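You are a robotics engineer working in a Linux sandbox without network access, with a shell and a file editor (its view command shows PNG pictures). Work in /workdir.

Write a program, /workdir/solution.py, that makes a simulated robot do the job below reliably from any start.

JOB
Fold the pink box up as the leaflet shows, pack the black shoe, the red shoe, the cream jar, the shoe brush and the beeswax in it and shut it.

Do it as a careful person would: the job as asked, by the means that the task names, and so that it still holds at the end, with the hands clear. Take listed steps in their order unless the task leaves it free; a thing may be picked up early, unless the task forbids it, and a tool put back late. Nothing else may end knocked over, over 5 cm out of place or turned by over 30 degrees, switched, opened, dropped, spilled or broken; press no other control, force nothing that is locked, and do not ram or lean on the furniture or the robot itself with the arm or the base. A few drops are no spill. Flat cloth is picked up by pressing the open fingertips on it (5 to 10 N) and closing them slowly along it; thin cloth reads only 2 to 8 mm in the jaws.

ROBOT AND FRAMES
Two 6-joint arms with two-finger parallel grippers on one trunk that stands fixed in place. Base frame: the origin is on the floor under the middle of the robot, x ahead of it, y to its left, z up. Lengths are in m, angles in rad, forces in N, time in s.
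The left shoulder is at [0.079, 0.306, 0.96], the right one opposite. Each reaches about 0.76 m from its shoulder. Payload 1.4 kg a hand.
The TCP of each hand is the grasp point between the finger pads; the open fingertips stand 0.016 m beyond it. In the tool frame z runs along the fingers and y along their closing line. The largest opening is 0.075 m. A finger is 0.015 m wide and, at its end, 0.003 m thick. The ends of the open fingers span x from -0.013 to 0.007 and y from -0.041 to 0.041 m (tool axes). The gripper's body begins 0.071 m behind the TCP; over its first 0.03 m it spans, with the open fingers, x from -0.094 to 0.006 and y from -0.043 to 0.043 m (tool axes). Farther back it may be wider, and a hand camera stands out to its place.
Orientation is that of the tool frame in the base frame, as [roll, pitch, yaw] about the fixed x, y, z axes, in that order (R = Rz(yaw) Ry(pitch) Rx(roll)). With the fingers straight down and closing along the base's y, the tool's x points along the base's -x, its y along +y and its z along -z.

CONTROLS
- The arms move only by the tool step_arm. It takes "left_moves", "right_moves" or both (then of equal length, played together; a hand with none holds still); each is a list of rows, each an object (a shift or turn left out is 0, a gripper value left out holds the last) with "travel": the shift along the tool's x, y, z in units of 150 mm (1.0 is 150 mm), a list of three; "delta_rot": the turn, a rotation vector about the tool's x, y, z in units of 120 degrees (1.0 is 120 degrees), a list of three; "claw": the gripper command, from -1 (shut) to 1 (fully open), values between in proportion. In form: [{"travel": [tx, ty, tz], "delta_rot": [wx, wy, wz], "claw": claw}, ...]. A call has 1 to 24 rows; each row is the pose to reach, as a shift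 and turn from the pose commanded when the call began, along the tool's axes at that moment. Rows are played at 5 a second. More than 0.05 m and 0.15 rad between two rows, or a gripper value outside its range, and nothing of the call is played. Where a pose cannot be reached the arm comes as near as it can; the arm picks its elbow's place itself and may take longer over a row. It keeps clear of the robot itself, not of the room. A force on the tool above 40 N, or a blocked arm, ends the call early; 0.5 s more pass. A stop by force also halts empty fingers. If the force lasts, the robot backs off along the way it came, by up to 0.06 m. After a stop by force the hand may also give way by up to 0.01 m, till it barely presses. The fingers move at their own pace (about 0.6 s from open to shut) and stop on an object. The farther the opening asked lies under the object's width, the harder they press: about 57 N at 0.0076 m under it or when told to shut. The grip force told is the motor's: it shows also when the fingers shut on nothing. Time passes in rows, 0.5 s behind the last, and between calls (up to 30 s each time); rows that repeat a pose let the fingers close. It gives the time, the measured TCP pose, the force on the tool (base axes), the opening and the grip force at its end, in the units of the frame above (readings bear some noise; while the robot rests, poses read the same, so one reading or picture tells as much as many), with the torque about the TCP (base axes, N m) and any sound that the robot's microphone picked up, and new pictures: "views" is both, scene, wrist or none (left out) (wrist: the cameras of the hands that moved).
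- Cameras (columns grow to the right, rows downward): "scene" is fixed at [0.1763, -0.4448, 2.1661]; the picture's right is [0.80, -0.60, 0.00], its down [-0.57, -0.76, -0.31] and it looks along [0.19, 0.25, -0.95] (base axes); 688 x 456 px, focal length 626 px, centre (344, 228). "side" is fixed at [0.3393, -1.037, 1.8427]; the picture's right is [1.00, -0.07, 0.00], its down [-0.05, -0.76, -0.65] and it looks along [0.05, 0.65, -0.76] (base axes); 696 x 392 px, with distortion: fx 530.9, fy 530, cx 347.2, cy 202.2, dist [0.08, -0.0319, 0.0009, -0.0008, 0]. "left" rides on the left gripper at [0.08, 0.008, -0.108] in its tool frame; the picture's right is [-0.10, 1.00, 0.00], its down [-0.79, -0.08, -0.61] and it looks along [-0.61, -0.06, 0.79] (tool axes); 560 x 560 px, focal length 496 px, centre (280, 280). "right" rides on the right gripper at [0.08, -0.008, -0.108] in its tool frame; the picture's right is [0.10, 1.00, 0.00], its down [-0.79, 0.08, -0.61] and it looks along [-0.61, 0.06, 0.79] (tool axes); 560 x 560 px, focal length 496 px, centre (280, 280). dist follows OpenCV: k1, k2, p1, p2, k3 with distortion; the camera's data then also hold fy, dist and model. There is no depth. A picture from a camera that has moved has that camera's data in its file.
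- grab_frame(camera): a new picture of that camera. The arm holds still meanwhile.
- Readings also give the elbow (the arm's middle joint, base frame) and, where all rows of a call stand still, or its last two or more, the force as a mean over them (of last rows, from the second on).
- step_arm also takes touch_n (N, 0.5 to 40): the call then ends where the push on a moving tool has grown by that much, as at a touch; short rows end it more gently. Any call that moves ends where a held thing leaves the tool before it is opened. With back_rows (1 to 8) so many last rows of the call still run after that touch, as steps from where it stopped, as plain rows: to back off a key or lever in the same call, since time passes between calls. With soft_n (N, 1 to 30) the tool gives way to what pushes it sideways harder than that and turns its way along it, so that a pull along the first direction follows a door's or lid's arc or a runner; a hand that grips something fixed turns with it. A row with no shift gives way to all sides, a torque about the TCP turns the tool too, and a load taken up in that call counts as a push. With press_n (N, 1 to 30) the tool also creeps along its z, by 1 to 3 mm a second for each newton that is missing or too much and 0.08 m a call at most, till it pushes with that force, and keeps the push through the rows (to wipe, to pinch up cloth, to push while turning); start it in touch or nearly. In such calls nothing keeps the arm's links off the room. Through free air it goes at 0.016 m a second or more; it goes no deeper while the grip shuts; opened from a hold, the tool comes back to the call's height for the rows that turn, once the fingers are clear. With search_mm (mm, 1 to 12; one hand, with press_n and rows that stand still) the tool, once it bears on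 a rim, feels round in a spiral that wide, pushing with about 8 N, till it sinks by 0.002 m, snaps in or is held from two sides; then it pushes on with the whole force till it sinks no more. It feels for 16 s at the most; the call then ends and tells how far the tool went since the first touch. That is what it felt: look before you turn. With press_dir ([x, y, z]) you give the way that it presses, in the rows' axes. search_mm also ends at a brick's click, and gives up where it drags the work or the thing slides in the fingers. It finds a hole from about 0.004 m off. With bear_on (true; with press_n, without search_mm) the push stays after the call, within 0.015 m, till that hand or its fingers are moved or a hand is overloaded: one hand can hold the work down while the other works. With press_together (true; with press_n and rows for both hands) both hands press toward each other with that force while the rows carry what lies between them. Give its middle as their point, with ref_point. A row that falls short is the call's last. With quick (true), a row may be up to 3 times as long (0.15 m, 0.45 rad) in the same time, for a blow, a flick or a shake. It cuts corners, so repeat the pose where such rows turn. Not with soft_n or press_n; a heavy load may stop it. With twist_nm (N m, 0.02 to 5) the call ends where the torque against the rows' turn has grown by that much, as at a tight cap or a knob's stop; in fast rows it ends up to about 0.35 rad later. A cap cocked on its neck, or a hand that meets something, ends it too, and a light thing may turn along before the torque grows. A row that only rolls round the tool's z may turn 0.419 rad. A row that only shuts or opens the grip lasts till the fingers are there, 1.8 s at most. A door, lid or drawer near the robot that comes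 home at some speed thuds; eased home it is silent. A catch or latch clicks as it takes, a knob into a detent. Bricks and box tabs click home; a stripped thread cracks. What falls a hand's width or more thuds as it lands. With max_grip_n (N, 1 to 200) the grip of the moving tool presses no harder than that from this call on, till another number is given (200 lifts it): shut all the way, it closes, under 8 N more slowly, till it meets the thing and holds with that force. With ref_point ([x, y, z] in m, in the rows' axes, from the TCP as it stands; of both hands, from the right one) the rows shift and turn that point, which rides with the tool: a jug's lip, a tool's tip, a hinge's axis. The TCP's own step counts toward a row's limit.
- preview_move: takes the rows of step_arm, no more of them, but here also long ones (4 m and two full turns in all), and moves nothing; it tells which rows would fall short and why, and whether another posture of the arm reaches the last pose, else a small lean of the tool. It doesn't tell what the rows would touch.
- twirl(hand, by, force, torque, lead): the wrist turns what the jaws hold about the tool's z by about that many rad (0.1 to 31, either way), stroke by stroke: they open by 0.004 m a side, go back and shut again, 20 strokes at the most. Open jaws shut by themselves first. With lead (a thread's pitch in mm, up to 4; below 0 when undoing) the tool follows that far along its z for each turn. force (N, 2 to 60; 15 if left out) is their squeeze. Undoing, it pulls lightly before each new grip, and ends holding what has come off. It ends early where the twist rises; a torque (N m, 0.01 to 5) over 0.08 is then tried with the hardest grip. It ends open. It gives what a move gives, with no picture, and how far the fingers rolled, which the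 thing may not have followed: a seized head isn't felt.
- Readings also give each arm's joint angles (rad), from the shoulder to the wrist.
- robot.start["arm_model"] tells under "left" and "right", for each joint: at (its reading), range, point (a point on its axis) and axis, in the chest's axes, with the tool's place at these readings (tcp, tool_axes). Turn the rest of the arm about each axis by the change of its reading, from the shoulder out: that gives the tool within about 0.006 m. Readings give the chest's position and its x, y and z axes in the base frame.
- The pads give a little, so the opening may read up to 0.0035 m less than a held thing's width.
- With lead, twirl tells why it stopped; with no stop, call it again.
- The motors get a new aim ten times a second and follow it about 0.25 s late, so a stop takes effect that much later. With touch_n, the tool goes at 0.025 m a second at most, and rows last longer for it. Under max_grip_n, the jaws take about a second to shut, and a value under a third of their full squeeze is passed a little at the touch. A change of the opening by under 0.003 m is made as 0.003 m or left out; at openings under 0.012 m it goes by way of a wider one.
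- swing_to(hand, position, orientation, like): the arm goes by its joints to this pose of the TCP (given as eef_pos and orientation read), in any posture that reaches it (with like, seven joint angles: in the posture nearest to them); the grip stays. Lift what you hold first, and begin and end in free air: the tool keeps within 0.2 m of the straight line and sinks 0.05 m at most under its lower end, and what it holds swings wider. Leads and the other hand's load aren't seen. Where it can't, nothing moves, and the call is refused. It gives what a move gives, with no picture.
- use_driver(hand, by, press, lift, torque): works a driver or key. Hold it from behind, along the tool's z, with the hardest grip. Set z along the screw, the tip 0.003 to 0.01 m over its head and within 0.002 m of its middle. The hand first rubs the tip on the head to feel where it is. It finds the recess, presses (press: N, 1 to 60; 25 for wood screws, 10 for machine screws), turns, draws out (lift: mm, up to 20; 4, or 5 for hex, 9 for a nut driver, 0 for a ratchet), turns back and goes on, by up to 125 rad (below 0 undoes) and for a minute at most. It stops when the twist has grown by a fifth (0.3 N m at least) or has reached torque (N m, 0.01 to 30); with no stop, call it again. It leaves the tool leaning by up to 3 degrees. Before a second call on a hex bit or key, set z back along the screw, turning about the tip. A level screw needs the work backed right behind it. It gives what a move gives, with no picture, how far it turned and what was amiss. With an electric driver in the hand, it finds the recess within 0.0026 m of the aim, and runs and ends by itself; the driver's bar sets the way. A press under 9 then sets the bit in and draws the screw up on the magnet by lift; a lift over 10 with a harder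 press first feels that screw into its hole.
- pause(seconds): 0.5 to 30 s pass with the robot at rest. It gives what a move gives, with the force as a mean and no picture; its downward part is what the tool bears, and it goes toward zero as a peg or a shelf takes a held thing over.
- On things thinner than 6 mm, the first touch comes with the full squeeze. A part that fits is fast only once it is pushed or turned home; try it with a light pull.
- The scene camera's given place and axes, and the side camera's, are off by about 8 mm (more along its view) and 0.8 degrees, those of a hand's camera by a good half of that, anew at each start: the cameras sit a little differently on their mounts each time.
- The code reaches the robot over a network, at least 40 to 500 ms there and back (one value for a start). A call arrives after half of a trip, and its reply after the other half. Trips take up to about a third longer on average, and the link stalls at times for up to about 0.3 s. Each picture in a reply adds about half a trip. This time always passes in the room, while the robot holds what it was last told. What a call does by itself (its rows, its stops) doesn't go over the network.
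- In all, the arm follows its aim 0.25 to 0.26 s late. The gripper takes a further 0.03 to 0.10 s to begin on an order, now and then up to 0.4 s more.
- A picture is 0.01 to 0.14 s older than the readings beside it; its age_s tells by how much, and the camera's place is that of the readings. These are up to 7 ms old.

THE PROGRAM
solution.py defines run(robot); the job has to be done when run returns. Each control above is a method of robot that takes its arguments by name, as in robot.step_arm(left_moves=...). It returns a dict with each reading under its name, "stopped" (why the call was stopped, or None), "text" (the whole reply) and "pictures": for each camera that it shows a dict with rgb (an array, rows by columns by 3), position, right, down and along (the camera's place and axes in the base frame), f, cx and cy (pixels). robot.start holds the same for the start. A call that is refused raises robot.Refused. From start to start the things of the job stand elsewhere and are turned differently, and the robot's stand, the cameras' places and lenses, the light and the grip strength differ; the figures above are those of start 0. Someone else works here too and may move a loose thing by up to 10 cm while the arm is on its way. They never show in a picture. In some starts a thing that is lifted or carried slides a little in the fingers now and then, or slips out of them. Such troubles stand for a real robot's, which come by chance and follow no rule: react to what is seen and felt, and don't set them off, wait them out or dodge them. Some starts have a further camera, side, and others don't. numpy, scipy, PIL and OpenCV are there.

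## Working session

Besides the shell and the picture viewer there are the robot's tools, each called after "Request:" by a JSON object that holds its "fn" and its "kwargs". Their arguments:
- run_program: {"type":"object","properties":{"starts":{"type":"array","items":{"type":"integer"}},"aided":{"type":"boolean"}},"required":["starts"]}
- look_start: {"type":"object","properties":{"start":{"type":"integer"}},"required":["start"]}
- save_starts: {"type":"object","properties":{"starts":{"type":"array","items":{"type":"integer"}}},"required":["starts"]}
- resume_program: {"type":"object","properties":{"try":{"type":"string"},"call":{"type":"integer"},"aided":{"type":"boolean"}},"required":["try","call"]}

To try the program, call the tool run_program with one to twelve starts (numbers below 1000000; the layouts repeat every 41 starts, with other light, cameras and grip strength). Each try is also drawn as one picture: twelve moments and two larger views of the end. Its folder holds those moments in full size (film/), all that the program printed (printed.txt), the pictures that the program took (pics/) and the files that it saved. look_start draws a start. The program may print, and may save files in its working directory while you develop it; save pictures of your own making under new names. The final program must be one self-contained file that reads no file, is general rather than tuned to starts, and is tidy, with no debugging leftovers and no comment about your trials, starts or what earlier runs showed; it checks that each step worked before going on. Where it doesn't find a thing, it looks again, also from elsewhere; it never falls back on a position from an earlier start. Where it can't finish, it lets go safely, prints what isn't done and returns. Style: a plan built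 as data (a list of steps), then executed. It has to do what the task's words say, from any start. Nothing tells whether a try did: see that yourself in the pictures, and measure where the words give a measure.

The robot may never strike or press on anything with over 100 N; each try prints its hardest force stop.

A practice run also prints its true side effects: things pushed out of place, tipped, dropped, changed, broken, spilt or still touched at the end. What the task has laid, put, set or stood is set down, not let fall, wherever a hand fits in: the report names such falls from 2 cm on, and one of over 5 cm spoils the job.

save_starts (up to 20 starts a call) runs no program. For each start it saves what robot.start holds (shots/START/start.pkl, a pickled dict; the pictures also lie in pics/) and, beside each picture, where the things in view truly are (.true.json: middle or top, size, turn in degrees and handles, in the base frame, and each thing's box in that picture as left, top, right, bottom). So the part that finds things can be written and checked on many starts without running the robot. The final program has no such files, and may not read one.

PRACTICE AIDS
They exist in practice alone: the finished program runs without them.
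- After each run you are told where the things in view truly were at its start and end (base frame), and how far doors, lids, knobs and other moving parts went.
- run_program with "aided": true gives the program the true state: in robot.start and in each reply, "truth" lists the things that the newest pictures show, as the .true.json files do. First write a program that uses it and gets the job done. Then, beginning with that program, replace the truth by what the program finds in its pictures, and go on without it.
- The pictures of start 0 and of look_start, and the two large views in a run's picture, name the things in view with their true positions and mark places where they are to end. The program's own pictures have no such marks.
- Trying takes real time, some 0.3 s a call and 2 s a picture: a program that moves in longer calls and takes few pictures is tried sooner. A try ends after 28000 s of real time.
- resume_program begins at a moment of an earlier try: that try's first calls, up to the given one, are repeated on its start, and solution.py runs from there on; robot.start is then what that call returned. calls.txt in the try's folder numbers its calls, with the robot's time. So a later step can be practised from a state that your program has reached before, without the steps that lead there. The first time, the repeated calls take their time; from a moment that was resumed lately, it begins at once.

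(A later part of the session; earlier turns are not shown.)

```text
truly, at the end (base frame, m): pink box middle [0.318, 0.031, 0.741], turned -180.0 degrees; black shoe middle [0.273, 0.053, 0.758], turned -92.0 degrees; pink box inside top [0.318, 0.029, 0.743], turned -180.0 degrees; cream jar middle [0.407, 0.05, 0.758], turned -123.0 degrees; shoe brush middle [0.388, -0.011, 0.756], turned -89.0 degrees; beeswax middle [0.351, 0.05, 0.754], turned -88.0 degrees; orange last forepart middle [0.327, -0.645, 0.767], turned -90.0 degrees; red last forepart middle [0.327, -0.73, 0.767], turned -90.0 degrees; green last forepart middle [0.327, -0.815, 0.767], turned -90.0 degrees; yellow last forepart middle [0.472, -0.73, 0.767], turned -90.0 degrees; blue last forepart middle [0.472, -0.815, 0.767], turned -90.0 degrees
truly, parts that move: pink box right front ear turns from 90 (shut) to 0 (open) degrees: 0 at the start, -39.2 to 152.4 on the way, 89.5 at the end; pink box inner wall turns from 90 (shut) to 0 (open) degrees: 0 at the start, -0.2 to 109.7 on the way, 101.9 at the end; pink box wall top turns from 90 (shut) to 0 (open) degrees: -0 at the start, -0.1 to 98.3 on the way, 76.9 at the end; pink box front wall turns from 90 (shut) to 0 (open) degrees: -0 at the start, -0 to 91.3 on the way, 89.5 at the end; pink box right side turns from 90 (shut) to 0 (open) degrees: 0 at the start, 0 to 150.6 on the way, 88.6 at the end; pink box right back ear turns from 90 (shut) to 0 (open) degrees: 0 at the start, -39.7 to 147 on the way, 89.4 at the end; pink box right lid wing turns from 90 (shut) to 0 (open) degrees: 0 at the start, 0 to 148.8 on the way, 87.3 at the end; pink box left front ear turns from 90 (shut) to 0 (open) degrees: 0 at the start, -41.2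 to 152.6 on the way, 89.5 at the end
Setback: a move was stopped (stopped in row 1 (left hand): the arm was blocked (hand on something outside); the commanded pose is now the measured one)
Setback: a move was stopped (stopped in row 18 (right hand): the held thing left the tool; the commanded pose is now the measured one)
Setback: the hand did not get hold of the box
The box is folded, packed and shut.

start 314: the program ran to its end; ended at 1672 s after 1097 calls; force stops 0; side effects: none; picture: runs/112_start314/film.png
truly, at the start (base frame, m): pink box middle [0.433, -0.149, 0.741], turned 2.0 degrees; black shoe middle [0.547, 0.253, 0.755], turned -51.0 degrees; pink box inside top [0.433, -0.147, 0.743], turned 2.0 degrees; red shoe middle [0.388, 0.252, 0.755], turned -85.0 degrees; cream jar middle [0.398, -0.382, 0.755], turned -114.0 degrees; shoe brush middle [0.559, -0.38, 0.753], turned -95.0 degrees; beeswax middle [0.304, -0.345, 0.751], turned -36.0 degrees; pink box left lid wing middle [0.294, 0.023, 0.741], turned to 0.0 degrees (shut 90.0, open 0.0); pink box inner wall middle [0.438, -0.286, 0.741], turned to 0.0 degrees (shut 90.0, open 0.0); pink box wall top middle [0.438, -0.262, 0.741], turned to -0.0 degrees (shut 90.0, open 0.0); pink box left back ear middle [0.288, -0.066, 0.741], turned to 0.0 degrees (shut 90.0, open 0.0); pink box front wall middle [0.437, -0.239, 0.741], turned to -0.0 degrees (shut 90.0, open 0.0); pink box left front ear middle [0.295, -0.246, 0.741], turned to 0.0 degrees (shut 90.0, open 0.0); pink box lid middle [0.426, 0.025, 0.741], turned to -0.0 degrees (shut 90.0, open 0.0); pink box left side middle [0.291, -0.155, 0.741], turned to 0.0 degrees (shut 90.0, open 0.0); orange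 last forepart middle [0.376, -0.495, 0.767], turned -90.0 degrees
truly, at the end (base frame, m): pink box middle [0.332, -0.075, 0.741], turned -7.0 degrees; black shoe middle [0.322, 0.367, 0.755], turned -91.0 degrees; pink box inside top [0.333, -0.073, 0.743], turned -7.0 degrees; red shoe middle [0.494, 0.373, 0.755], turned -83.0 degrees; cream jar middle [0.398, -0.382, 0.755], turned -114.0 degrees; shoe brush middle [0.559, -0.38, 0.753], turned -95.0 degrees; beeswax middle [0.304, -0.345, 0.751], turned -36.0 degrees; red last forepart middle [0.377, -0.58, 0.767], turned -90.0 degrees; orange last forepart middle [0.376, -0.495, 0.767], turned -90.0 degrees; green last forepart middle [0.376, -0.665, 0.767], turned -90.0 degrees; yellow last forepart middle [0.521, -0.58, 0.767], turned -90.0 degrees; blue last forepart middle [0.521, -0.665, 0.767], turned -90.0 degrees
truly, parts that move: pink box left lid wing turns from 90 (shut) to 0 (open) degrees: 0 at the start, 0 to 0.6 on the way, 0.6 at the end; pink box inner wall turns from 90 (shut) to 0 (open) degrees: 0 at the start, -0.6 to 119 on the way, 102.8 at the end; pink box wall top turns from 90 (shut) to 0 (open) degrees: -0 at the start, -1 to 98.3 on the way, 75.9 at the end; pink box left back ear turns from 90 (shut) to 0 (open) degrees: 0 at the start, -37.6 to 152 on the way, 88.3 at the end; pink box front wall turns from 90 (shut) to 0 (open) degrees: -0 at the start, -0.1 to 91.1 on the way, 89.5 at the end; pink box left front ear turns from 90 (shut) to 0 (open) degrees: 0 at the start, -37 to 153.2 on the way, 89.5 at the end; pink box lid turns from 90 (shut) to 0 (open) degrees: -0 at the start, -0.5 to 1.4 on the way, -0.1 at the end; pink box left side turns from 90 (shut)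 to 0 (open) degrees: 0 at the start, 0 to 150.1 on the way, 88.2 at the end
Setback: the left side slipped off the finger
Setback: the inner wall's tabs did not click into their slots
Setback: the inner wall slipped off the finger
Setback: the inner wall slipped off the finger
Setback: the inner wall slipped off the finger
Setback: the inner wall slipped off the finger
Setback: the inner wall slipped off the finger
Setback: the inner wall slipped off the finger
Setback: the inner wall slipped off the finger
Setback: the inner wall slipped off the finger
Setback: the inner wall slipped off the finger
Setback: the inner wall slipped off the finger
Setback: the inner wall slipped off the finger
Setback: the inner wall slipped off the finger
Not done: fold the front wall up, over and into its slots; raise the back wall with the lid; fold the lid's wings in; fold the lid's flap in; pack the things; shut the lid

start 321: the program ran to its end; ended at 1420 s after 795 calls; force stops 0; side effects: none; picture: runs/112_start321/film.png
truly, at the start (base frame, m): pink box middle [0.398, 0.01, 0.741], turned 166.0 degrees; black shoe middle [0.276, 0.264, 0.755], turned -22.0 degrees; pink box inside top [0.398, 0.009, 0.743], turned 166.0 degrees; red shoe middle [0.434, 0.251, 0.755], turned -53.0 degrees; cream jar middle [0.295, -0.428, 0.755], turned -13.0 degrees; shoe brush middle [0.391, -0.445, 0.753], turned -150.0 degrees; beeswax middle [0.298, -0.35, 0.751], turned 57.0 degrees; pink box right side middle [0.261, 0.045, 0.741], turned to 0.0 degrees (shut 90.0, open 0.0); pink box right back ear middle [0.239, -0.041, 0.741], turned to 0.0 degrees (shut 90.0, open 0.0); pink box right front ear middle [0.283, 0.134, 0.741], turned to 0.0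 degrees (shut 90.0, open 0.0); pink box back wall middle [0.376, -0.077, 0.741], turned to -0.0 degrees (shut 90.0, open 0.0); pink box front wall middle [0.421, 0.097, 0.741], turned to -0.0 degrees (shut 90.0, open 0.0); pink box right lid wing middle [0.227, -0.128, 0.741], turned to 0.0 degrees (shut 90.0, open 0.0); pink box wall top middle [0.426, 0.121, 0.741], turned to -0.0 degrees (shut 90.0, open 0.0); pink box inner wall middle [0.432, 0.143, 0.741], turned to 0.0 degrees (shut 90.0, open 0.0); pink box lid flap middle [0.336, -0.236, 0.741], turned to 0.0 degrees (shut 90.0, open 0.0)
truly, at the end (base frame, m): pink box middle [0.4, 0.076, 0.741], turned 30.0 degrees; black shoe middle [0.452, 0.076, 0.758], turned 121.0 degrees; pink box inside top [0.399, 0.077, 0.743], turned 30.0 degrees; cream jar middle [0.34, 0.017, 0.758], turned 7.0 degrees; shoe brush middle [0.326, 0.077, 0.756], turned -58.0 degrees; beeswax middle [0.381, 0.04, 0.754], turned -60.0 degrees; orange last forepart middle [0.326, -0.545, 0.767], turned -90.0 degrees; red last forepart middle [0.327, -0.63, 0.767], turned -90.0 degrees; green last forepart middle [0.326, -0.715, 0.767], turned -90.0 degrees; yellow last forepart middle [0.471, -0.63, 0.767], turned -90.0 degrees; blue last forepart middle [0.471, -0.715, 0.767], turned -90.0 degrees
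truly, parts that move: pink box right side turns from 90 (shut) to 0 (open) degrees: 0 at the start, 0 to 148.1 on the way, 89.1 at the end; pink box right back ear turns from 90 (shut) to 0 (open) degrees: 0 at the start, -28.9 to 153 on the way, 89.3 at the end; pink box right front ear turns from 90 (shut) to 0 (open) degrees: 0 at the start, -28.3 to 149.6 on the way, 89.5 at the end; pink box back wall turns from 90 (shut) to 0 (open) degrees: -0 at the start, -1 to 90.7 on the way, 87.1 at the end; pink box front wall turns from 90 (shut) to 0 (open) degrees: -0 at the start, -0.7 to 91.2 on the way, 89.5 at the end; pink box right lid wing turns from 90 (shut) to 0 (open) degrees: 0 at the start, -0.4 to 149.4 on the way, 87.4 at the end; pink box wall top turns from 90 (shut) to 0 (open) degrees: -0 at the start, -0.1 to 98.3 on the way, 75.2 at the end; pink box inner wall turns from 90 (shut) to 0 (open) degrees: 0 at the start, -0.1 to 110.9 on the way, 103.5 at the end
Setback: the shoe brush is not where it was
The box is folded, packed and shut.

start 325: the program ran to its end; ended at 1339 s after 778 calls; force stops 0; side effects: none; picture: runs/112_start325/film.png
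truly, at the start (base frame, m): pink box middle [0.474, -0.204, 0.741], turned 1.0 degrees; black shoe middle [0.521, 0.165, 0.755], turned -112.0 degrees; pink box inside top [0.474, -0.202, 0.743], turned 1.0 degrees; red shoe middle [0.581, 0.286, 0.755], turned -69.0 degrees; cream jar middle [0.384, -0.468, 0.755], turned -64.0 degrees; shoe brush middle [0.69, -0.385, 0.753], turned -152.0 degrees; beeswax middle [0.567, -0.405, 0.751], turned -172.0 degrees; pink box left side middle [0.332, -0.205, 0.741], turned to 0.0 degrees (shut 90.0, open 0.0); pink box left front ear middle [0.333, -0.297, 0.741], turned to 0.0 degrees (shut 90.0, open 0.0); pink box left back ear middle [0.331, -0.116, 0.741], turned to 0.0 degrees (shut 90.0, open 0.0); pink box front wall middle [0.475, -0.293, 0.741], turned to -0.0 degrees (shut 90.0, open 0.0); pink box wall top middle [0.475, -0.317, 0.741], turned to -0.0 degrees (shut 90.0, open 0.0); pink box inner wall middle [0.475, -0.34, 0.741], turned to 0.0 degrees (shut 90.0, open 0.0); pink box back wall middle [0.473, -0.114, 0.741], turned to -0.0 degrees (shut 90.0, open 0.0); pink box left lid wing middle [0.339, -0.028, 0.741], turned to 0.0 degrees (shut 90.0, open 0.0); pink box lid middle [0.472, -0.029, 0.741], turned to -0.0 degrees (shut 90.0, open 0.0)
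truly, at the end (base frame, m): pink box middle [0.429, -0.079, 0.741], turned 165.0 degrees; black shoe middle [0.586, 0.177, 0.755], turned -133.0 degrees; pink box inside top [0.429, -0.081, 0.743], turned 165.0 degrees; red shoe middle [0.581, 0.286, 0.755], turned -69.0 degrees; cream jar middle [0.384, -0.468, 0.755], turned -64.0 degrees; shoe brush middle [0.69, -0.385, 0.753], turned -152.0 degrees; beeswax middle [0.567, -0.405, 0.751], turned -172.0 degrees; orange last forepart middle [0.426, -0.595, 0.767], turned -90.0 degrees; red last forepart middle [0.427, -0.68, 0.767], turned -90.0 degrees; pink box lid flap middle [0.373, -0.291, 0.851], turned to 1.3 degrees (shut 90.0, open 0.0); green last forepart middle [0.426, -0.765, 0.767], turned -90.0 degrees; pink box right lid wing middle [0.278, -0.191, 0.818], turned to 86.9 degrees (shut 90.0, open 0.0); pink box lid middle [0.39, -0.228, 0.804], turned to -1.2 degrees (shut 90.0, open 0.0)
truly, parts that move: pink box left side turns from 90 (shut) to 0 (open) degrees: 0 at the start, 0 to 147.5 on the way, 87.3 at the end; pink box left front ear turns from 90 (shut) to 0 (open) degrees: 0 at the start, -27.8 to 152.8 on the way, 81.4 at the end; pink box left back ear turns from 90 (shut) to 0 (open) degrees: 0 at the start, -27.8 to 148.6 on the way, 86.4 at the end; pink box front wall turns from 90 (shut) to 0 (open) degrees: -0 at the start, -1.8 to 91.1 on the way, 34.5 at the end; pink box wall top turns from 90 (shut) to 0 (open) degrees: -0 at the start, -0.9 to 97.3 on the way, 51.3 at the end; pink box inner wall turns from 90 (shut) to 0 (open) degrees: 0 at the start, -0.5 to 125.6 on the way, 68.4 at the end; pink box back wall turns from 90 (shut) to 0 (open) degrees: -0 at the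 start, -0.9 to 87.9 on the way, 37 at the end; pink box left lid wing turns from 90 (shut) to 0 (open) degrees: 0 at the start, 0 to 148.5 on the way, 86.7 at the end
Setback: the left arm's calibration did not come out
Setback: there is no place to put the black shoe aside
Setback: the fingers came down on the black shoe
Setback: the hand did not get hold of the box
Setback: the hand did not get hold of the box
Setback: the hand did not get hold of the box
Setback: the hand did not get hold of the box
Setback: the hand did not get hold of the box
Setback: the hand did not get hold of the box
Setback: the hand did not get hold of the box
Setback: the hand did not get hold of the box
Setback: the hand did not get hold of the box
Setback: the hand did not get hold of the box
Setback: the hand did not get hold of the box
Setback: the hand did not get hold of the box
Not done: fold the lid's flap in; pack the things; shut the lid

start 324: the program ran to its end; ended at 1745 s after 961 calls; force stops 0; side effects: none; picture: runs/112_start324/film.png
truly, at the start (base frame, m): pink box middle [0.335, -0.161, 0.741], turned 8.0 degrees; black shoe middle [0.361, 0.24, 0.755], turned -62.0 degrees; pink box inside top [0.335, -0.16, 0.743], turned 8.0 degrees; red shoe middle [0.19, 0.173, 0.755], turned 6.0 degrees; cream jar middle [0.437, -0.371, 0.755], turned -124.0 degrees; shoe brush middle [0.439, -0.516, 0.753], turned -83.0 degrees; beeswax middle [0.238, -0.409, 0.751], turned -137.0 degrees; pink box inner wall middle [0.353, -0.297, 0.741], turned to 0.0 degrees (shut 90.0, open 0.0); pink box wall top middle [0.35, -0.274, 0.741], turned to -0.0 degrees (shut 90.0, open 0.0); pink box lid middle [0.312, 0.011, 0.741], turned to -0.0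 degrees (shut 90.0, open 0.0); pink box back wall middle [0.323, -0.072, 0.741], turned to -0.0 degrees (shut 90.0, open 0.0); pink box front wall middle [0.347, -0.25, 0.741], turned to -0.0 degrees (shut 90.0, open 0.0); pink box left lid wing middle [0.18, -0.004, 0.741], turned to 0.0 degrees (shut 90.0, open 0.0); pink box left back ear middle [0.182, -0.092, 0.741], turned to 0.0 degrees (shut 90.0, open 0.0); pink box lid flap middle [0.301, 0.091, 0.741], turned to 0.0 degrees (shut 90.0, open 0.0); pink box left front ear middle [0.206, -0.271, 0.741], turned to 0.0 degrees (shut 90.0, open 0.0)
truly, at the end (base frame, m): pink box middle [0.417, 0.048, 0.741], turned 98.0 degrees; black shoe middle [0.434, 0.097, 0.758], turned -172.0 degrees; pink box inside top [0.415, 0.048, 0.743], turned 98.0 degrees; red shoe middle [0.19, 0.173, 0.755], turned 6.0 degrees; cream jar middle [0.45, -0.033, 0.758], turned 110.0 degrees; shoe brush middle [0.388, -0.015, 0.756], turned 8.0 degrees; beeswax middle [0.439, 0.015, 0.754], turned -172.0 degrees; orange last forepart middle [0.276, -0.545, 0.767], turned -90.0 degrees; red last forepart middle [0.277, -0.63, 0.767], turned -90.0 degrees; green last forepart middle [0.276, -0.715, 0.767], turned -90.0 degrees; yellow last forepart middle [0.421, -0.63, 0.767], turned -90.0 degrees; blue last forepart middle [0.421, -0.715, 0.767], turned -90.0 degrees
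truly, parts that move: pink box inner wall turns from 90 (shut) to 0 (open) degrees: 0 at the start, 0 to 109.9 on the way, 101.9 at the end; pink box wall top turns from 90 (shut) to 0 (open) degrees: -0 at the start, -0.2 to 98.1 on the way, 76.9 at the end; pink box lid turns from 90 (shut) to 0 (open) degrees: -0 at the start, -2.4 to 12.9 on the way, -0.1 at the end; pink box back wall turns from 90 (shut) to 0 (open) degrees: -0 at the start, -2.1 to 87.6 on the way, 32.9 at the end; pink box front wall turns from 90 (shut) to 0 (open) degrees: -0 at the start, -0.1 to 91.3 on the way, 89.5 at the end; pink box left lid wing turns from 90 (shut) to 0 (open) degrees: 0 at the start, 0 to 148.8 on the way, 87.1 at the end; pink box left back ear turns from 90 (shut) to 0 (open) degrees: 0 at the start, -43.7 to 143.4 on the way, 84.5 at the end; pink box lid flap turns from 90 (shut) to 0 (open) degrees: 0 at the start, -0.2 to 116.3 on the way, 67.3 at the end
Setback: an arm cannot follow its way
Setback: an arm cannot follow its way
Setback: an arm cannot follow its way
Setback: there is no place to put the red shoe aside
Setback: there is no place to put the red shoe aside
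Setback: a move was stopped (stopped in row 20 (left hand): the arm was blocked (hand on something outside); the commanded pose is now the measured one)
Setback: a move was stopped (stopped in row 20 (left hand): the arm was blocked (hand on something outside); the commanded pose is now the measured one)
Setback: a move was stopped (stopped in row 20 (left hand): the arm was blocked (hand on something outside); the commanded pose is now the measured one)
Setback: there is no place to put the red shoe aside
Setback: there is no place to put the red shoe aside
Setback: there is no place to put the red shoe aside
Setback: there is no place to put the red shoe aside
Setback: there is no place to put the red shoe aside
Setback: there is no place to put the red shoe aside
Setback: there is no place to put the red shoe aside
Setback: there is no place for the box at which the arms can go on
Setback: there is no place for the box at which the arms can go on
Setback: there is no place for the box at which the arms can go on
Setback: there is no place for the box at which the arms can go on
Setback: there is no place for the box at which the arms can go on
Setback: there is no place for the box at which the arms can go on
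Setback: there is no place for the box at which the arms can go on
Setback: there is no place for the box at which the arms can go on
Setback: there is no place for the box at which the arms can go on
Setback: there is no place for the box at which the arms can go on
Setback: there is no place for the box at which the arms can go on
Setback: there is no place for the box at which the arms can go on
Not done: pack the things; shut the lid

start 308: the program ran to its end; ended at 1679 s after 913 calls; force stops 0; side effects: none; picture: runs/112_start308/film.png
truly, at the start (base frame, m): pink box middle [0.353, -0.163, 0.741], turned -4.0 degrees; black shoe middle [0.452, 0.184, 0.755], turned 130.0 degrees; pink box inside top [0.353, -0.161, 0.743], turned -4.0 degrees; red shoe middle [0.195, 0.19, 0.755], turned 11.0 degrees; cream jar middle [0.241, -0.394, 0.755], turned 174.0 degrees; shoe brush middle [0.505, -0.409, 0.753], turned 174.0 degrees; beeswax middle [0.355, -0.457, 0.751], turned -112.0 degrees; pink box left back ear middle [0.218, -0.064, 0.741], turned to 0.0 degrees (shut 90.0, open 0.0); pink box left lid wing middle [0.233, 0.023, 0.741], turned to 0.0 degrees (shut 90.0, open 0.0); pink box back wall middle [0.359, -0.073, 0.741], turned to -0.0 degrees (shut 90.0, open 0.0); pink box lid middle [0.365, 0.011, 0.741], turned to -0.0 degrees (shut 90.0, open 0.0); pink box left side middle [0.211, -0.153, 0.741], turned to 0.0 degrees (shut 90.0, open 0.0); pink box wall top middle [0.346, -0.276, 0.741], turned to -0.0 degrees (shut 90.0, open 0.0); pink box inner wall middle [0.344, -0.299, 0.741], turned to 0.0 degrees (shut 90.0, open 0.0); pink box front wall middle [0.347, -0.252, 0.741], turned to -0.0 degrees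 (shut 90.0, open 0.0); pink box left front ear middle [0.206, -0.244, 0.741], turned to 0.0 degrees (shut 90.0, open 0.0)
truly, at the end (base frame, m): pink box middle [0.304, 0.029, 0.741], turned 180.0 degrees; black shoe middle [0.259, 0.056, 0.758], turned -94.0 degrees; pink box inside top [0.304, 0.027, 0.743], turned 180.0 degrees; red shoe middle [0.255, -0.002, 0.758], turned 91.0 degrees; cream jar middle [0.383, 0.047, 0.758], turned -3.0 degrees; shoe brush middle [0.369, -0.016, 0.756], turned -91.0 degrees; beeswax middle [0.341, 0.047, 0.754], turned 90.0 degrees; orange last forepart middle [0.276, -0.595, 0.767], turned -90.0 degrees; red last forepart middle [0.277, -0.68, 0.767], turned -90.0 degrees; green last forepart middle [0.276, -0.765, 0.767], turned -90.0 degrees; yellow last forepart middle [0.421, -0.68, 0.767], turned -90.0 degrees; blue last forepart middle [0.421, -0.765, 0.767], turned -90.0 degrees
truly, parts that move: pink box left back ear turns from 90 (shut) to 0 (open) degrees: 0 at the start, -38.7 to 145.2 on the way, 89.3 at the end; pink box left lid wing turns from 90 (shut) to 0 (open) degrees: 0 at the start, 0 to 148.8 on the way, 87 at the end; pink box back wall turns from 90 (shut) to 0 (open) degrees: -0 at the start, -0.3 to 90.6 on the way, 87.1 at the end; pink box lid turns from 90 (shut) to 0 (open) degrees: -0 at the start, -0.7 to 95.8 on the way, 95.8 at the end; pink box left side turns from 90 (shut) to 0 (open) degrees: 0 at the start, 0 to 150.4 on the way, 89.5 at the end; pink box wall top turns from 90 (shut) to 0 (open) degrees: -0 at the start, -0.2 to 98.3 on the way, 75.1 at the end; pink box inner wall turns from 90 (shut) to 0 (open) degrees: 0 at the start, 0 to 112.4 on the way, 103.6 at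 the end; pink box front wall turns from 90 (shut) to 0 (open) degrees: -0 at the start, -4.7 to 91.7 on the way, 89.5 at the end
The box is folded, packed and shut.

start 287: the program ran to its end; ended at 997 s after 502 calls; force stops 0; side effects: sample box right dust is still touched; picture: runs/112_start287/film.png
truly, at the start (base frame, m): pink box middle [0.485, -0.171, 0.741], turned -10.0 degrees; black shoe middle [0.433, 0.234, 0.755], turned 76.0 degrees; pink box inside top [0.486, -0.169, 0.743], turned -10.0 degrees; red shoe middle [0.579, 0.262, 0.755], turned 170.0 degrees; cream jar middle [0.422, -0.427, 0.755], turned 22.0 degrees; shoe brush middle [0.709, -0.358, 0.753], turned -76.0 degrees; beeswax middle [0.328, -0.376, 0.751], turned -150.0 degrees; pink box left front ear middle [0.33, -0.237, 0.741], turned to 0.0 degrees (shut 90.0, open 0.0); pink box inner wall middle [0.463, -0.306, 0.741], turned to 0.0 degrees (shut 90.0, open 0.0); pink box wall top middle [0.466, -0.283, 0.741], turned to -0.0 degrees (shut 90.0, open 0.0); pink box front wall middle [0.47, -0.259, 0.741], turned to -0.0 degrees (shut 90.0, open 0.0); pink box left side middle [0.345, -0.147, 0.741], turned to 0.0 degrees (shut 90.0, open 0.0); orange last forepart middle [0.426, -0.545, 0.767], turned -90.0 degrees; pink box left back ear middle [0.36, -0.059, 0.741], turned to 0.0 degrees (shut 90.0, open 0.0); pink box right front ear middle [0.61, -0.284, 0.741], turned to 0.0 degrees (shut 90.0, open 0.0); red last forepart middle [0.427, -0.63, 0.767], turned -90.0 degrees
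truly, at the end (base frame, m): pink box middle [0.339, 0.004, 0.751], turned 165.0 degrees; black shoe middle [0.41, 0.323, 0.755], turned 89.0 degrees; pink box inside top [0.339, 0.002, 0.752], turned 165.0 degrees; red shoe middle [0.538, 0.267, 0.755], turned 178.0 degrees; cream jar middle [0.422, -0.427, 0.755], turned 22.0 degrees; shoe brush middle [0.709, -0.358, 0.753], turned -76.0 degrees; beeswax middle [0.325, -0.425, 0.751], turned 180.0 degrees; orange last forepart middle [0.426, -0.545, 0.767], turned -90.0 degrees; red last forepart middle [0.427, -0.63, 0.767], turned -90.0 degrees; green last forepart middle [0.426, -0.715, 0.767], turned -90.0 degrees; pink box lid flap middle [0.275, -0.231, 0.803], turned to 1.2 degrees (shut 90.0, open 0.0); yellow last forepart middle [0.571, -0.63, 0.767], turned -90.0 degrees
truly, parts that move: pink box left front ear turns from 90 (shut) to 0 (open) degrees: 0 at the start, -40.5 to 152.7 on the way, 89.5 at the end; pink box inner wall turns from 90 (shut) to 0 (open) degrees: 0 at the start, 0 to 109.7 on the way, 97.6 at the end; pink box wall top turns from 90 (shut) to 0 (open) degrees: -0 at the start, -0 to 98.3 on the way, 81.3 at the end; pink box front wall turns from 90 (shut) to 0 (open) degrees: -0 at the start, -0.7 to 91.5 on the way, 89.3 at the end; pink box left side turns from 90 (shut) to 0 (open) degrees: 0 at the start, 0 to 150.9 on the way, 89.9 at the end; pink box left back ear turns from 90 (shut) to 0 (open) degrees: 0 at the start, -41 to 152.9 on the way, 89.3 at the end; pink box right front ear turns from 90 (shut) to 0 (open) degrees: 0 at the start, -37.9 to 153.1 on the way, 89.5 at the end; pink box left lid wing turns from 90 (shut) to 0 (open) degrees: 0 at the start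, -0.1 to 0.3 on the way, 0.2 at the end
Setback: an arm cannot follow its way
Setback: the hand did not get hold of the box
Setback: the hands cannot move the box on
Setback: the hands cannot move the box on
Setback: the hands cannot move the box on
Setback: the hands cannot move the box on
Setback: the hands cannot move the box on
Setback: the hands cannot move the box on
Setback: the hands cannot move the box on
Setback: the hands cannot move the box on
Setback: the hands cannot move the box on
Setback: the hands cannot move the box on
Setback: the hands cannot move the box on
Setback: the hands cannot move the box on
Setback: the hands cannot move the box on
Not done: fold the lid's wings in; fold the lid's flap in; pack the things; shut the lid

start 313: the program ran to its end; ended at 1836 s after 929 calls; force stops 0; side effects: none; picture: runs/112_start313/film.png
truly, at the start (base frame, m): pink box middle [0.431, -0.202, 0.741], turned 0.0 degrees; black shoe middle [0.497, 0.207, 0.755], turned -140.0 degrees; pink box inside top [0.431, -0.2, 0.743], turned 0.0 degrees; red shoe middle [0.339, 0.23, 0.755], turned -57.0 degrees; cream jar middle [0.329, -0.497, 0.755], turned 146.0 degrees; shoe brush middle [0.484, -0.5, 0.753], turned -110.0 degrees; beeswax middle [0.299, -0.427, 0.751], turned -176.0 degrees; orange last forepart middle [0.377, -0.595, 0.767], turned -90.0 degrees; red last forepart middle [0.377, -0.68, 0.767], turned -90.0 degrees; green last forepart middle [0.377, -0.765, 0.767], turned -90.0 degrees; yellow last forepart middle [0.522, -0.68, 0.767], turned -90.0 degrees; pink box lid flap middle [0.433, 0.053, 0.741], turned to 0.0 degrees (shut 90.0, open 0.0); blue last forepart middle [0.522, -0.765, 0.767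], turned -90.0 degrees; pink box left front ear middle [0.288, -0.292, 0.741], turned to 0.0 degrees (shut 90.0, open 0.0); pink box inner wall middle [0.43, -0.339, 0.741], turned to 0.0 degrees (shut 90.0, open 0.0); pink box left lid wing middle [0.3, -0.024, 0.741], turned to 0.0 degrees (shut 90.0, open 0.0)
truly, at the end (base frame, m): pink box middle [0.402, -0.078, 0.741], turned 149.0 degrees; black shoe middle [0.37, -0.03, 0.758], turned -119.0 degrees; pink box inside top [0.401, -0.08, 0.743], turned 149.0 degrees; red shoe middle [0.343, -0.076, 0.758], turned 58.0 degrees; cream jar middle [0.482, -0.104, 0.758], turned 17.0 degrees; shoe brush middle [0.436, -0.143, 0.756], turned 61.0 degrees; beeswax middle [0.443, -0.08, 0.754], turned 64.0 degrees; orange last forepart middle [0.377, -0.595, 0.767], turned -90.0 degrees; red last forepart middle [0.377, -0.68, 0.767], turned -90.0 degrees; green last forepart middle [0.377, -0.765, 0.767], turned -90.0 degrees; yellow last forepart middle [0.522, -0.68, 0.767], turned -90.0 degrees; blue last forepart middle [0.522, -0.765, 0.767], turned -90.0 degrees
truly, parts that move: pink box lid flap turns from 90 (shut) to 0 (open) degrees: 0 at the start, 0 to 116.7 on the way, 83.7 at the end; pink box left front ear turns from 90 (shut) to 0 (open) degrees: 0 at the start, -30.3 to 151.7 on the way, 89.5 at the end; pink box inner wall turns from 90 (shut) to 0 (open) degrees: 0 at the start, 0 to 110.8 on the way, 103 at the end; pink box left lid wing turns from 90 (shut) to 0 (open) degrees: 0 at the start, 0 to 149.1 on the way, 87.4 at the end; pink box wall top turns from 90 (shut) to 0 (open) degrees: -0 at the start, -0.1 to 98.2 on the way, 75.7 at the end; pink box front wall turns from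 90 (shut) to 0 (open) degrees: -0 at the start, -0 to 91.3 on the way, 89.5 at the end; pink box left back ear turns from 90 (shut) to 0 (open) degrees: 0 at the start, -31 to 151.9 on the way, 89.4 at the end; pink box lid turns from 90 (shut) to 0 (open) degrees: -0 at the start, -0.7 to 95.8 on the way, 95.8 at the end
Setback: a move was stopped (stopped in row 5 (right hand): the held thing left the tool; the commanded pose is now the measured one)
Setback: a move was stopped (stopped in row 5 (right hand): the held thing left the tool; the commanded pose is now the measured one)
Setback: a move was stopped (stopped in row 1 (right hand): the held thing left the tool; the commanded pose is now the measured one)
The box is folded, packed and shut.

start 319: the program ran to its end; ended at 1468 s after 780 calls; force stops 0; side effects: none; picture: runs/112_start319/film.png
truly, at the start (base frame, m): pink box middle [0.353, -0.015, 0.741], turned 163.0 degrees; black shoe middle [0.44, 0.244, 0.755], turned -12.0 degrees; pink box inside top [0.352, -0.016, 0.743], turned 163.0 degrees; red shoe middle [0.286, 0.24, 0.755], turned 169.0 degrees; cream jar middle [0.412, -0.448, 0.755], turned -159.0 degrees; shoe brush middle [0.566, -0.409, 0.753], turned -4.0 degrees; beeswax middle [0.339, -0.354, 0.751], turned -8.0 degrees; red last forepart middle [0.327, -0.63, 0.767], turned -90.0 degrees; orange last forepart middle [0.326, -0.545, 0.767], turned -90.0 degrees; green last forepart middle [0.326, -0.715, 0.767], turned -90.0 degrees; pink box right side middle [0.217, 0.026, 0.741], turned to 0.0 degrees (shut 90.0, open 0.0); pink box right front ear middle [0.243, 0.114, 0.741], turned to 0.0 degrees (shut 90.0, open 0.0); pink box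 front wall middle [0.379, 0.071, 0.741], turned to -0.0 degrees (shut 90.0, open 0.0); pink box wall top middle [0.386, 0.094, 0.741], turned to -0.0 degrees (shut 90.0, open 0.0); pink box right back ear middle [0.192, -0.059, 0.741], turned to 0.0 degrees (shut 90.0, open 0.0); pink box inner wall middle [0.392, 0.117, 0.741], turned to -0.0 degrees (shut 90.0, open 0.0)
truly, at the end (base frame, m): pink box middle [0.394, -0.071, 0.741], turned 150.0 degrees; black shoe middle [0.361, -0.029, 0.758], turned -121.0 degrees; pink box inside top [0.393, -0.073, 0.743], turned 150.0 degrees; red shoe middle [0.338, -0.077, 0.758], turned 62.0 degrees; cream jar middle [0.474, -0.095, 0.758], turned -117.0 degrees; shoe brush middle [0.429, -0.135, 0.756], turned 61.0 degrees; beeswax middle [0.431, -0.071, 0.754], turned -124.0 degrees; orange last forepart middle [0.326, -0.545, 0.767], turned -90.0 degrees; red last forepart middle [0.327, -0.63, 0.767], turned -90.0 degrees; green last forepart middle [0.326, -0.715, 0.767], turned -90.0 degrees; yellow last forepart middle [0.471, -0.63, 0.767], turned -90.0 degrees; blue last forepart middle [0.471, -0.715, 0.767], turned -90.0 degrees
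truly, parts that move: pink box right side turns from 90 (shut) to 0 (open) degrees: 0 at the start, 0 to 148 on the way, 88.4 at the end; pink box right front ear turns from 90 (shut) to 0 (open) degrees: 0 at the start, -27.8 to 150.3 on the way, 89.5 at the end; pink box front wall turns from 90 (shut) to 0 (open) degrees: -0 at the start, -0 to 91.6 on the way, 89.5 at the end; pink box wall top turns from 90 (shut) to 0 (open) degrees: -0 at the start, -0 to 98.5 on the way, 76 at the end; pink box right back ear turns from 90 (shut) to 0 (open) degrees: 0 at the start, -28.2 to 143.4 on the way, 89.4 at the end; pink box inner wall turns from 90 (shut) to 0 (open) degrees: -0 at the start, -0.1 to 111.1 on the way, 102.8 at the end; pink box lid flap turns from 90 (shut) to 0 (open) degrees: 0 at the start, 0 to 117.5 on the way, 83.7 at the end; pink box left front ear turns from 90 (shut) to 0 (open) degrees: 0 at the start, -26.6 to 152.7 on the way, 89.5 at the end
The box is folded, packed and shut.
```

```bash
cd /workdir; python3 tk2.py 112 | cut -c1-900; sort -n v/alldry.txt | grep -v "is folded" | cut -c1-150; wc -l v/alldry.txt
```

```text
112_start288 felt 21.2 r32 seen 18 r{sense1, along0, pitch0} False tries 6 
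    [10/259 D1.3 x26 z61 p-0.0 B20 F69] [26/259 D1.0 x26 z61 p-0.0 B20 F69] [24/259 D1.7 x26 z61 p-0.1 B20 F69] [22/259 D1.4 x2 z63 p-0.3 B20 F69] [17/259 D0.6 x-12 z65 p0.7 B20 F69] [14/259 D0.1 x-22 z63 p0.7 B20 F69] [12/259 D-0.2 x-29 z61 p0.4 B20 F69] [-1/259 D0.9 x-30 z61 p0.2 B20 F69] [-3/259 D0.1 x-21 z62 p0.6 B20 F69] [2/259 D1.0 x-11 z64 p0.4 B20 F69] [2/259 D0.7 x3 z63 p0.1 B20 F69]
112_start290 felt 29.2 r45 seen 29 l{sense-1, along0, pitch-20} True tries 1 
    [24/23 D3.1 x53 z54 p0.1 B91 F68] [24/23 D3.2 x5 z63 p0.6 B91 F70] [23/23 D3.9 x-3 z59 p2.2 B91 F84] [23/23 D5.1 x-9 z56 p3.1 B91 F95] [22/22 D6.2 x-14 z51 p3.3 B91 F106] [20/19 D7.6 x-16 z46 p3.5 B91 F109] [16/16 D8.9 x-14 z38 p2.8 B91 F109] [14/14 D11.2 x-12 z34 p2.4 B91 F105] [15/14 D13.5 x-12 z34 p2.4 B91 F105] [9/8 D13.0 x-12 z34 p2.4 B91 F107]
112_start302 felt 29.8 r44 seen 30 r{sense1, along0, pitch0} True tries 1 
    [25/24 D4.7 x54 z51 p-0.1 B91 F67] [23/22 D4.5 x5 z62 p0.6 B91 F68] [23/23 D5.9 x-2 z57 p2.0 B91 F85] [23/22 D6.9 x-9 z53 p2.8 B91 F98] [22/22 D7.8 x-14 z50 p3.0 B91 F108] [19/19 D8.6 x-15 z43 p3.1 B90 F110] [15/15 D9.5 x-13 z36 p2.3 B91 F108] [14/14 D11.4 x-11 z34 p1.7 B91 F105] [14/14 D13.6 x-11 z34 p1.6 B91 F105] [14/14 D16.0 x-11 z34 p1.6 B91 F105] [8/7 D15.5 x-11 z34 p1.6 B91 F107]
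112_start308 felt 29.2 r44 seen 29 l{sense-1, along0, pitch0} True tries 1 
    [24/24 D4.4 x53 z52 p-0.1 B91 F68] [23/23 D4.2 x5 z62 p0.8 B91 F70] [23/23 D5.3 x-2 z58 p2.3 B91 F85] [23/23 D6.6 x-10 z55 p3.1 B91 F100] [22/23 D7.6 x-15 z52 p3.4 B91 F110] [19/18 D8.5 x-16 z43 p2.6 B91 F113] [16/15 D9.8 x-14 z37 p2.2 B91 F111] [15/14 D12.6 x-11 z34 p2.1 B91 F104] [15/14 D15.0 x-10 z34 p2.3 B91 F104] [9/8 D14.5 x-10 z34 p2.2 B91 F107]
112_start309 felt 28.3 r42 seen 28 l{sense-1, along0, pitch0} False tries 2 
    [24/24 D3.9 x53 z52 p0.1 B91 F68] [22/22 D3.2 x5 z62 p0.1 B91 F69] [22/23 D4.7 x-3 z58 p2.4 B91 F85] [22/23 D5.7 x-10 z54 p2.6 B91 F99] [21/22 D6.6 x-15 z51 p3.1 B91 F108] [18/18 D7.1 x-16 z43 p2.6 B91 F111] [14/15 D7.8 x-15 z37 p1.6 B91 F111] [22/21 D6.3 x-16 z50 p2.5 B91 F111] [23/23 D5.6 x-11 z54 p2.3 B91 F102] [24/24 D5.2 x-4 z58 p1.7 B90 F89] [25/24 D4.1 x5 z62 p0.5 B90 F70]
112_start313 felt 28.6 r44 seen 29 l{sense-1, along0, pitch-10} True tries 1 
    [24/25 D5.0 x53 z54 p0.1 B91 F67] [24/24 D5.4 x1 z61 p-0.3 B91 F68] [24/25 D6.4 x-4 z56 p1.8 B90 F78] [24/25 D7.8 x-12 z51 p2.4 B91 F95] [22/23 D8.6 x-18 z46 p2.1 B91 F106] [20/20 D10.5 x-18 z40 p2.4 B91 F108] [15/16 D11.2 x-16 z31 p2.0 B91 F107] [15/16 D14.5 x-14 z30 p1.8 B91 F104] [15/15 D17.1 x-14 z30 p1.8 B91 F105] [9/10 D15.6 x-14 z30 p1.7 B90 F108]
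112_start319 felt 29.1 r43 seen 29 l{sense-1, along0, pitch-10} True tries 1 
    [25/25 D5.2 x53 z53 p-0.1 B91 F68] [24/24 D4.7 x2 z60 p0.1 B91 F68] [24/25 D5.9 x-3 z56 p2.2 B90 F80] [23/23 D6.8 x-11 z50 p2.4 B91 F94] [22/23 D8.1 x-16 z47 p2.8 B91 F105] [20/20 D9.8 x-17 z40 p2.8 B91 F108] [16/16 D11.2 x-16 z33 p2.5 B91 F107] [15/15 D13.9 x-14 z31 p2.0 B91 F105] [15/15 D16.1 x-14 z31 p2.0 B91 F105] [8/8 D14.1 x-13 z31 p2.0 B91 F108]
112_start321 felt 26.6 r43 seen 26 r{sense1, along0, pitch-10} True tries 1 
    [24/24 D4.5 x53 z54 p0.2 B91 F66] [24/23 D4.7 x3 z60 p-0.2 B91 F67] [24/24 D5.7 x-2 z56 p2.4 B91 F76] [23/24 D6.7 x-10 z50 p2.8 B91 F92] [23/23 D8.2 x-16 z47 p2.8 B91 F105] [19/19 D9.2 x-17 z38 p2.6 B91 F107] [16/16 D10.6 x-16 z32 p2.3 B91 F107] [16/16 D14.1 x-14 z31 p2.1 B91 F105] [15/15 D16.5 x-14 z31 p2.1 B91 F105] [11/11 D16.1 x-14 z31 p2.1 B91 F107]
41 v/alldry.txt
```

```bash
cd /workdir && awk '/STAGE 4/{p=1} p' runs/112_start314/log.txt | cut -c1-220 | head -120
```

```text
== STAGE 4 fold the front wall up, over and into its slots
CHECKPOINT 0400 call 400 t619 cpu33
== station [350. -30.   0.] 0.59
== leg [410.5  42.7  29.5] [350. -30.   0.] 7 of 7 left
    see 403 left 0.62
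  check ['left'] True [3.5 0. ]
  406 hold miss [ 1.7 -0.2  1.5] P [ 0.2 -0.4 -0.5] g1.9/56 SR86 FR89 BR85
    see 411 scene 0.79
    see 411 scene 0.78
  survey [348.1 -29.    0.3] SL83 SR91 FL90 FR90 BL90 BR90 | 341 -27 z742 yaw1 t0  missing [] bla[10 -3] cre[ 4 -3] sho[ 6 -6] bee[ 6 -4] red[12 -4]
== DO front wall score 18 at [348.1 -29.    0.3] Roll r{sense1, along0, pitch20} Hold l{}
    see 415 left 0.00
    see 417 right 0.77
  check ['left', 'right'] True [1.2 0. ]
  419 hold miss [-2.4  1.2 -0.7] P [ -0.8  -1.7 -21.9] g74.4/0 SL88 SR86 BL89 BR85
    see 421 right 0.71
  check ['right', 'left'] True [0.2 0. ]
  429 anch tip [90.1 -1. ] P [-6.7 -0.2 -2. ] g53.9/0 SL88 SR86 BL89 BR85
  431 rel tip [97.1  3.9] P [-0.2 -0.1 -0.3] g54.9/0 SL88 SR86 BL89 BR85
  438 anch tip [90.2 -1.2] P [-4.9 -0.1 -1.8] g54.2/0 SL87 SR86 BL89 BR85
  439 45 tip [64.1 58.3] P [-4.8  0.2 -0.1] g54.2/0 SL87 SR86 BL89 BR85 FW37 WT10 IW9
  443 95 tip [-5.3 83.6] P [-2.   0.1 -1.6] g54.6/0 SL87 FL90 FR90 BL89 BR85 FW90 WT8 IW7
  444 ('tip', 30, '35') tip [-22.1  77.1] P [-4.6  0.4 -3.6] g54.2/0 SL87 FL99 FR99 BL89 BR85 FW91 WT23 IW13
  445 ('tip', 45, '47') tip [-29.4  70.9] P [-3.7  0.1 -4.4] g54.2/0 SL87 FL99 FR99 BL89 BR85 FW91 WT36 IW13
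  446 ('tip', 60, '58') tip [-34.1  64.2] P [-1.9  0.1 -5.7] g54.6/0 SL87 FL99 FR99 BL89 BR85 FW91 WT47 IW13
  447 ('tip', 75, '70') tip [-35.5  55.2] P [ 0.1 -0.2 -6.3] g54.9/0 SL87 FL96 FR97 BL89 BR85 FW91 WT60 IW13
  448 ('tip', 90, '86') tip [-34.6  44. ] P [ 1.6 -0.1 -5.9] g54.9/0 SL88 FL92 FR95 BL89 BR85 FW89 WT77 IW12
  449 ('down', 36) tip [-30.9  32. ] P [ 1.3  0.4 -6.7] g42.5/0 SL90 FL90 FR90 BL89 BR85 FW87 WT98 IW13
  450 ('down', 31) tip [-29.5  27. ] P [ 1.1  0.3 -8.7] g42.5/0 SL90 FL90 FR90 BL89 BR85 FW87 WT98 IW22
  451 ('down', 25) tip [-28.1  23.5] P [ 0.9  0.1 -9.5] g42.5/0 SL90 FL90 FR90 BL89 BR85 FW88 WT98 IW28
  452 ('down', 19) tip [-28.7  18.8] P [ 1.1  0.  -8.8] g42.5/1 SL90 FL90 FR90 BL89 BR85 FW88 WT98 IW35
  453 ('down', 13) tip [-34.6   2.5] P [ 3.1 -0.  -3.2] g42.8/2 SR90 FL89 FR89 BL89 BR85 FW87 WT97 IW29
  458 pinched tip [-9.3  0. ] P [  0.1  -0.2 -20.7] g27.9/54 SR90 FL89 FR89 BL89 BR85 FW86 WT24 IW119
  462 ('pushed', 15, 31.2) tip [-1.8  6.4] P [ -1.1  -0.9 -22.9] g8.7/31 SL90 FL90 FR90 BL89 BR85 FW90 WT70 IW110
  466 ('pushed', 13, 20.1) tip [-1.7  7.6] P [ -1.1  -0.8 -23.1] g9.0/20 SL90 FL90 FR90 BL89 BR85 FW90 WT74 IW107
  471 ('pushed', 21, 34.2) tip [-1.6 14.3] P [ -1.1  -1.1 -27.1] g8.7/34 SL89 FL90 FR90 BL89 BR84 FW90 WT74 IW106
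  475 ('pushed', 14, 19.8) tip [-1.5 10.8] P [ -1.   -0.5 -24. ] g9.0/20 SL89 FL90 FR90 BL89 BR84 FW90 WT75 IW105
  480 ('pushed', 23, 34.1) tip [-1.1 11.7] P [ -1.   -0.5 -28.2] g8.7/34 SL89 FL90 FR90 BL89 BR84 FW90 WT75 IW105
  484 ('pushed', 13, 18.8) tip [-1.2  8.6] P [ -1.   -0.5 -23.3] g9.0/19 SL89 FL90 FR90 BL89 BR84 FW90 WT76 IW105
  489 ('pushed', 25, 34.1) tip [-1.  12.7] P [ -1.1  -0.6 -30.6] g8.7/34 SL89 FL90 FR90 BL89 BR84 FW90 WT76 IW105
  493 ('pushed', 14, 11.2) tip [0.1 0.9] P [ -0.8   0.2 -20.5] g9.0/11 SL89 FL90 FR90 BL89 BR84 FW90 WT77 IW103
  498 ('pushed', 23, 33.9) tip [-1.1 12.8] P [ -1.1  -0.8 -28.6] g8.7/34 SL89 FL90 FR90 BL89 BR84 FW90 WT76 IW104
  502 ('pushed', 12, 10.8) tip [-0.5  1. ] P [ -0.8   0.1 -20.6] g9.3/11 SL89 FL90 FR90 BL89 BR84 FW90 WT78 IW103
  507 ('pushed', 27, 38.2) tip [-0.3 13.5] P [ -1.3  -0.8 -33.1] g8.7/38 SL89 FL90 FR90 BL89 BR84 FW91 WT77 IW104
  511 ('pushed', 14, 13.1) tip [-0.1  1.2] P [ -0.8   0.3 -20.6] g9.0/13 SL88 FL90 FR90 BL89 BR84 FW90 WT78 IW103
  516 ('pushed', 25, 33.2) tip [-0.  10.8] P [ -1.1  -0.5 -30. ] g8.7/33 SL88 FL90 FR90 BL89 BR84 FW90 WT77 IW103
  520 ('pushed', 16, 18.5) tip [0.2 6.6] P [ -1.   -0.2 -22.6] g9.0/18 SL88 FL90 FR90 BL89 BR84 FW90 WT77 IW104
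Setback: the inner wall's tabs did not click into their slots
    see 538 scene 0.96
  survey [349.2 -31.6   0.5] SL88 SR93 FL90 FR90 BL90 BR90 FW88 WT23 | 342 -31 z741 yaw1 t0  missing [] bla[10 -3] cre[ 4 -3] sho[ 6 -6] bee[ 6 -4] red[12 -4]
CHECKPOINT 0538 call 538 t945 cpu36
== DO front wall score 18 at [349.2 -31.6   0.5] Roll r{sense1, along0, pitch20} Hold l{}
    see 543 left 0.00
    see 545 right 0.00
    see 546 scene 1.04
  check ['left', 'right'] True [0.9 0. ]
  549 hold miss [-1.1  0.9 -0.9] P [ -0.7  -1.7 -21.9] g74.4/0 SL88 SR89 BL89 BR84 FW90 WT76 IW103
    see 551 right 0.00
    see 553 left 0.00
    see 554 scene 1.02
  check ['right', 'left'] True [0.4 0. ]
  556 95 tip [-6.1 74.2] P [0.3 0.4 0.7] g54.9/0 SL88 FL90 BL89 BR84 FW90 WT76 IW103
  557 ('tip', 30, '60') tip [-44.9  68.4] P [-0.1  0.1 -0.2] g54.9/0 SL88 FL90 BL89 BR84 FW90 WT76 IW103
  558 ('tip', 45, '71') tip [-45.   57.7] P [-0.1 -0.1 -0.2] g54.9/0 SL88 FL90 BL89 BR84 FW90 WT76 IW103
Setback: the inner wall slipped off the finger
    see 575 scene 0.99
  survey [349.  -33.6   0.5] SL87 SR93 FL85 FR91 BL90 BR90 FW89 WT18 | 342 -31 z741 yaw1 t0  missing [] bla[ 9 -4] cre[ 4 -4] sho[ 5 -6] bee[ 6 -5] red[12 -5]
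CHECKPOINT 0575 call 575 t991 cpu37
== station [390. -30. -15.] 0.53
== leg [349.  -33.6   0.5] [390. -30. -15.] 5 of 5 right
== aside black shoe 12 left [556. 249.  39.] [333. 367.   0.]
  look black shoe 0.51 [3. 2. 0.] 64
  look black shoe 0.51 [-1. -1.  1.] 53
  587 astride miss [ 0.8 -1.5  2.2] P [ 0.   0.  -0.6] g74.7/0 SR89 BR84
  588 gripped miss [-1.1 -0.6 -1.5] P [-0.3 -0.1  0.6] g39.1/17 SR89 BR84
  look black shoe 0.36 [ 1.  -2.  -2.1] 44
  594 down miss [0.3 0.7 0.6] P [ 0.4  0.2 -1.2] g39.1/17 BL89
  look black shoe 0.40 [ 1. -1.  2.] 59
    see 601 scene 0.99
  survey [348.9 -33.9   0.5] SL86 SR93 FL84 FR91 BL90 BR90 FW89 WT14 | 342 -31 z741 yaw1 t0  missing ['black shoe'] cre[ 4 -4] sho[ 5 -6] bee[ 6 -5] red[11 -5] bla[12 -1]
== leg [348.9 -33.9   0.5] [390. -30. -15.] 5 of 5 right
    see 605 right 0.99
  check ['right'] True [0.5 0. ]
  608 hold miss [-1.1 -1.9 -1.8] P [-0.1  0.1  0.4] g1.9/56 SR88 FR90 BR84 FW90 WT76 IW103
    see 616 scene 0.97
  survey [390.7 -28.6 -15.2] SL86 SR93 FL84 FR91 BL90 BR90 FW89 WT13 | 383 -24 z741 yaw-15 t0  missing ['black shoe'] cre[ 4 -4] sho[ 5 -6] bee[ 6 -5] red[11 -5] bla[12 -1]
== DO front wall score 18 at [390.7 -28.6 -15.2] Roll r{sense1, along0, pitch20} Hold l{}
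    see 620 left 0.00
    see 622 right 0.00
    see 623 scene 0.95
  check ['left', 'right'] True [0.5 0. ]
  627 hold miss [-2.5 -0.3 -0.9] P [ -1.6  -1.5 -21.6] g75.0/0 SL88 SR88 BL88 BR84 FW90 WT76 IW103
    see 629 right 0.03
    see 631 left 0.00
    see 632 scene 0.99
  check ['right', 'left'] True [0.1 0. ]
  634 95 tip [-6.  77.2] P [0.1 0.3 0.1] g54.9/0 SL88 SR88 FL90 BL88 BR84 FW90 WT76 IW103
  635 ('tip', 30, '59') tip [-46.7  70.4] P [ 0.1  0.  -0.2] g54.9/0 SL88 SR88 FL90 BL88 BR84 FW90 WT76 IW103
  636 ('tip', 45, '69') tip [-45.3  59.6] P [-0.2 -0.2 -0.2] g54.9/0 SL88 SR88 FL90 BL88 BR84 FW90 WT76 IW103
Setback: the inner wall slipped off the finger
    see 653 scene 0.99
  survey [391.7 -28.6 -15.2] SL87 SR93 FL84 FR91 BL90 BR91 FW88 WT14 | 383 -25 z741 yaw-15 t0  missing ['black shoe'] cre[ 4 -4] sho[ 5 -6] bee[ 5 -5] red[11 -5] bla[12 -1]
CHECKPOINT 0653 call 653 t1092 cpu43
== DO front wall score 18 at [391.7 -28.6 -15.2] Roll r{sense1, along0, pitch20} Hold l{}
    see 657 left 0.00
    see 659 right 0.10
    see 660 scene 0.97
  check ['left', 'right'] True [0.2 0. ]
  666 hold miss [-2.   0.5 -0.9] P [ -1.8  -1.5 -21.6] g75.0/0 SL88 SR88 BL88 BR84 FW90 WT76 IW103
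    see 668 right 0.07
    see 670 left 0.00
    see 671 scene 1.00
  check ['right', 'left'] True [0.1 0.1]
  673 95 tip [-5.3 76.8] P [-0.2 -0.  -0.3] g54.9/0 SL88 FL90 BL88 BR84 FW90 WT76 IW103
  674 ('tip', 30, '59') tip [-45.5  69.8] P [-0.3 -0.  -0.3] g54.9/0 SL88 FL90 BL88 BR84 FW90 WT76 IW103
  675 ('tip', 45, '70') tip [-46.7  59.5] P [-0.2 -0.1 -0.4] g54.9/0 SL88 FL90 BL88 BR84 FW90 WT76 IW103
Setback: the inner wall slipped off the finger
    see 692 scene 0.99
  survey [392.  -28.8 -15.2] SL87 SR93 FL84 FR91 BL90 BR91 FW88 WT14 | 383 -25 z741 yaw-15 t0  missing ['black shoe'] cre[ 4 -4] sho[ 5 -7] bee[ 5 -5] red[11 -5] bla[12 -1]
CHECKPOINT 0692 call 692 t1140 cpu45
```

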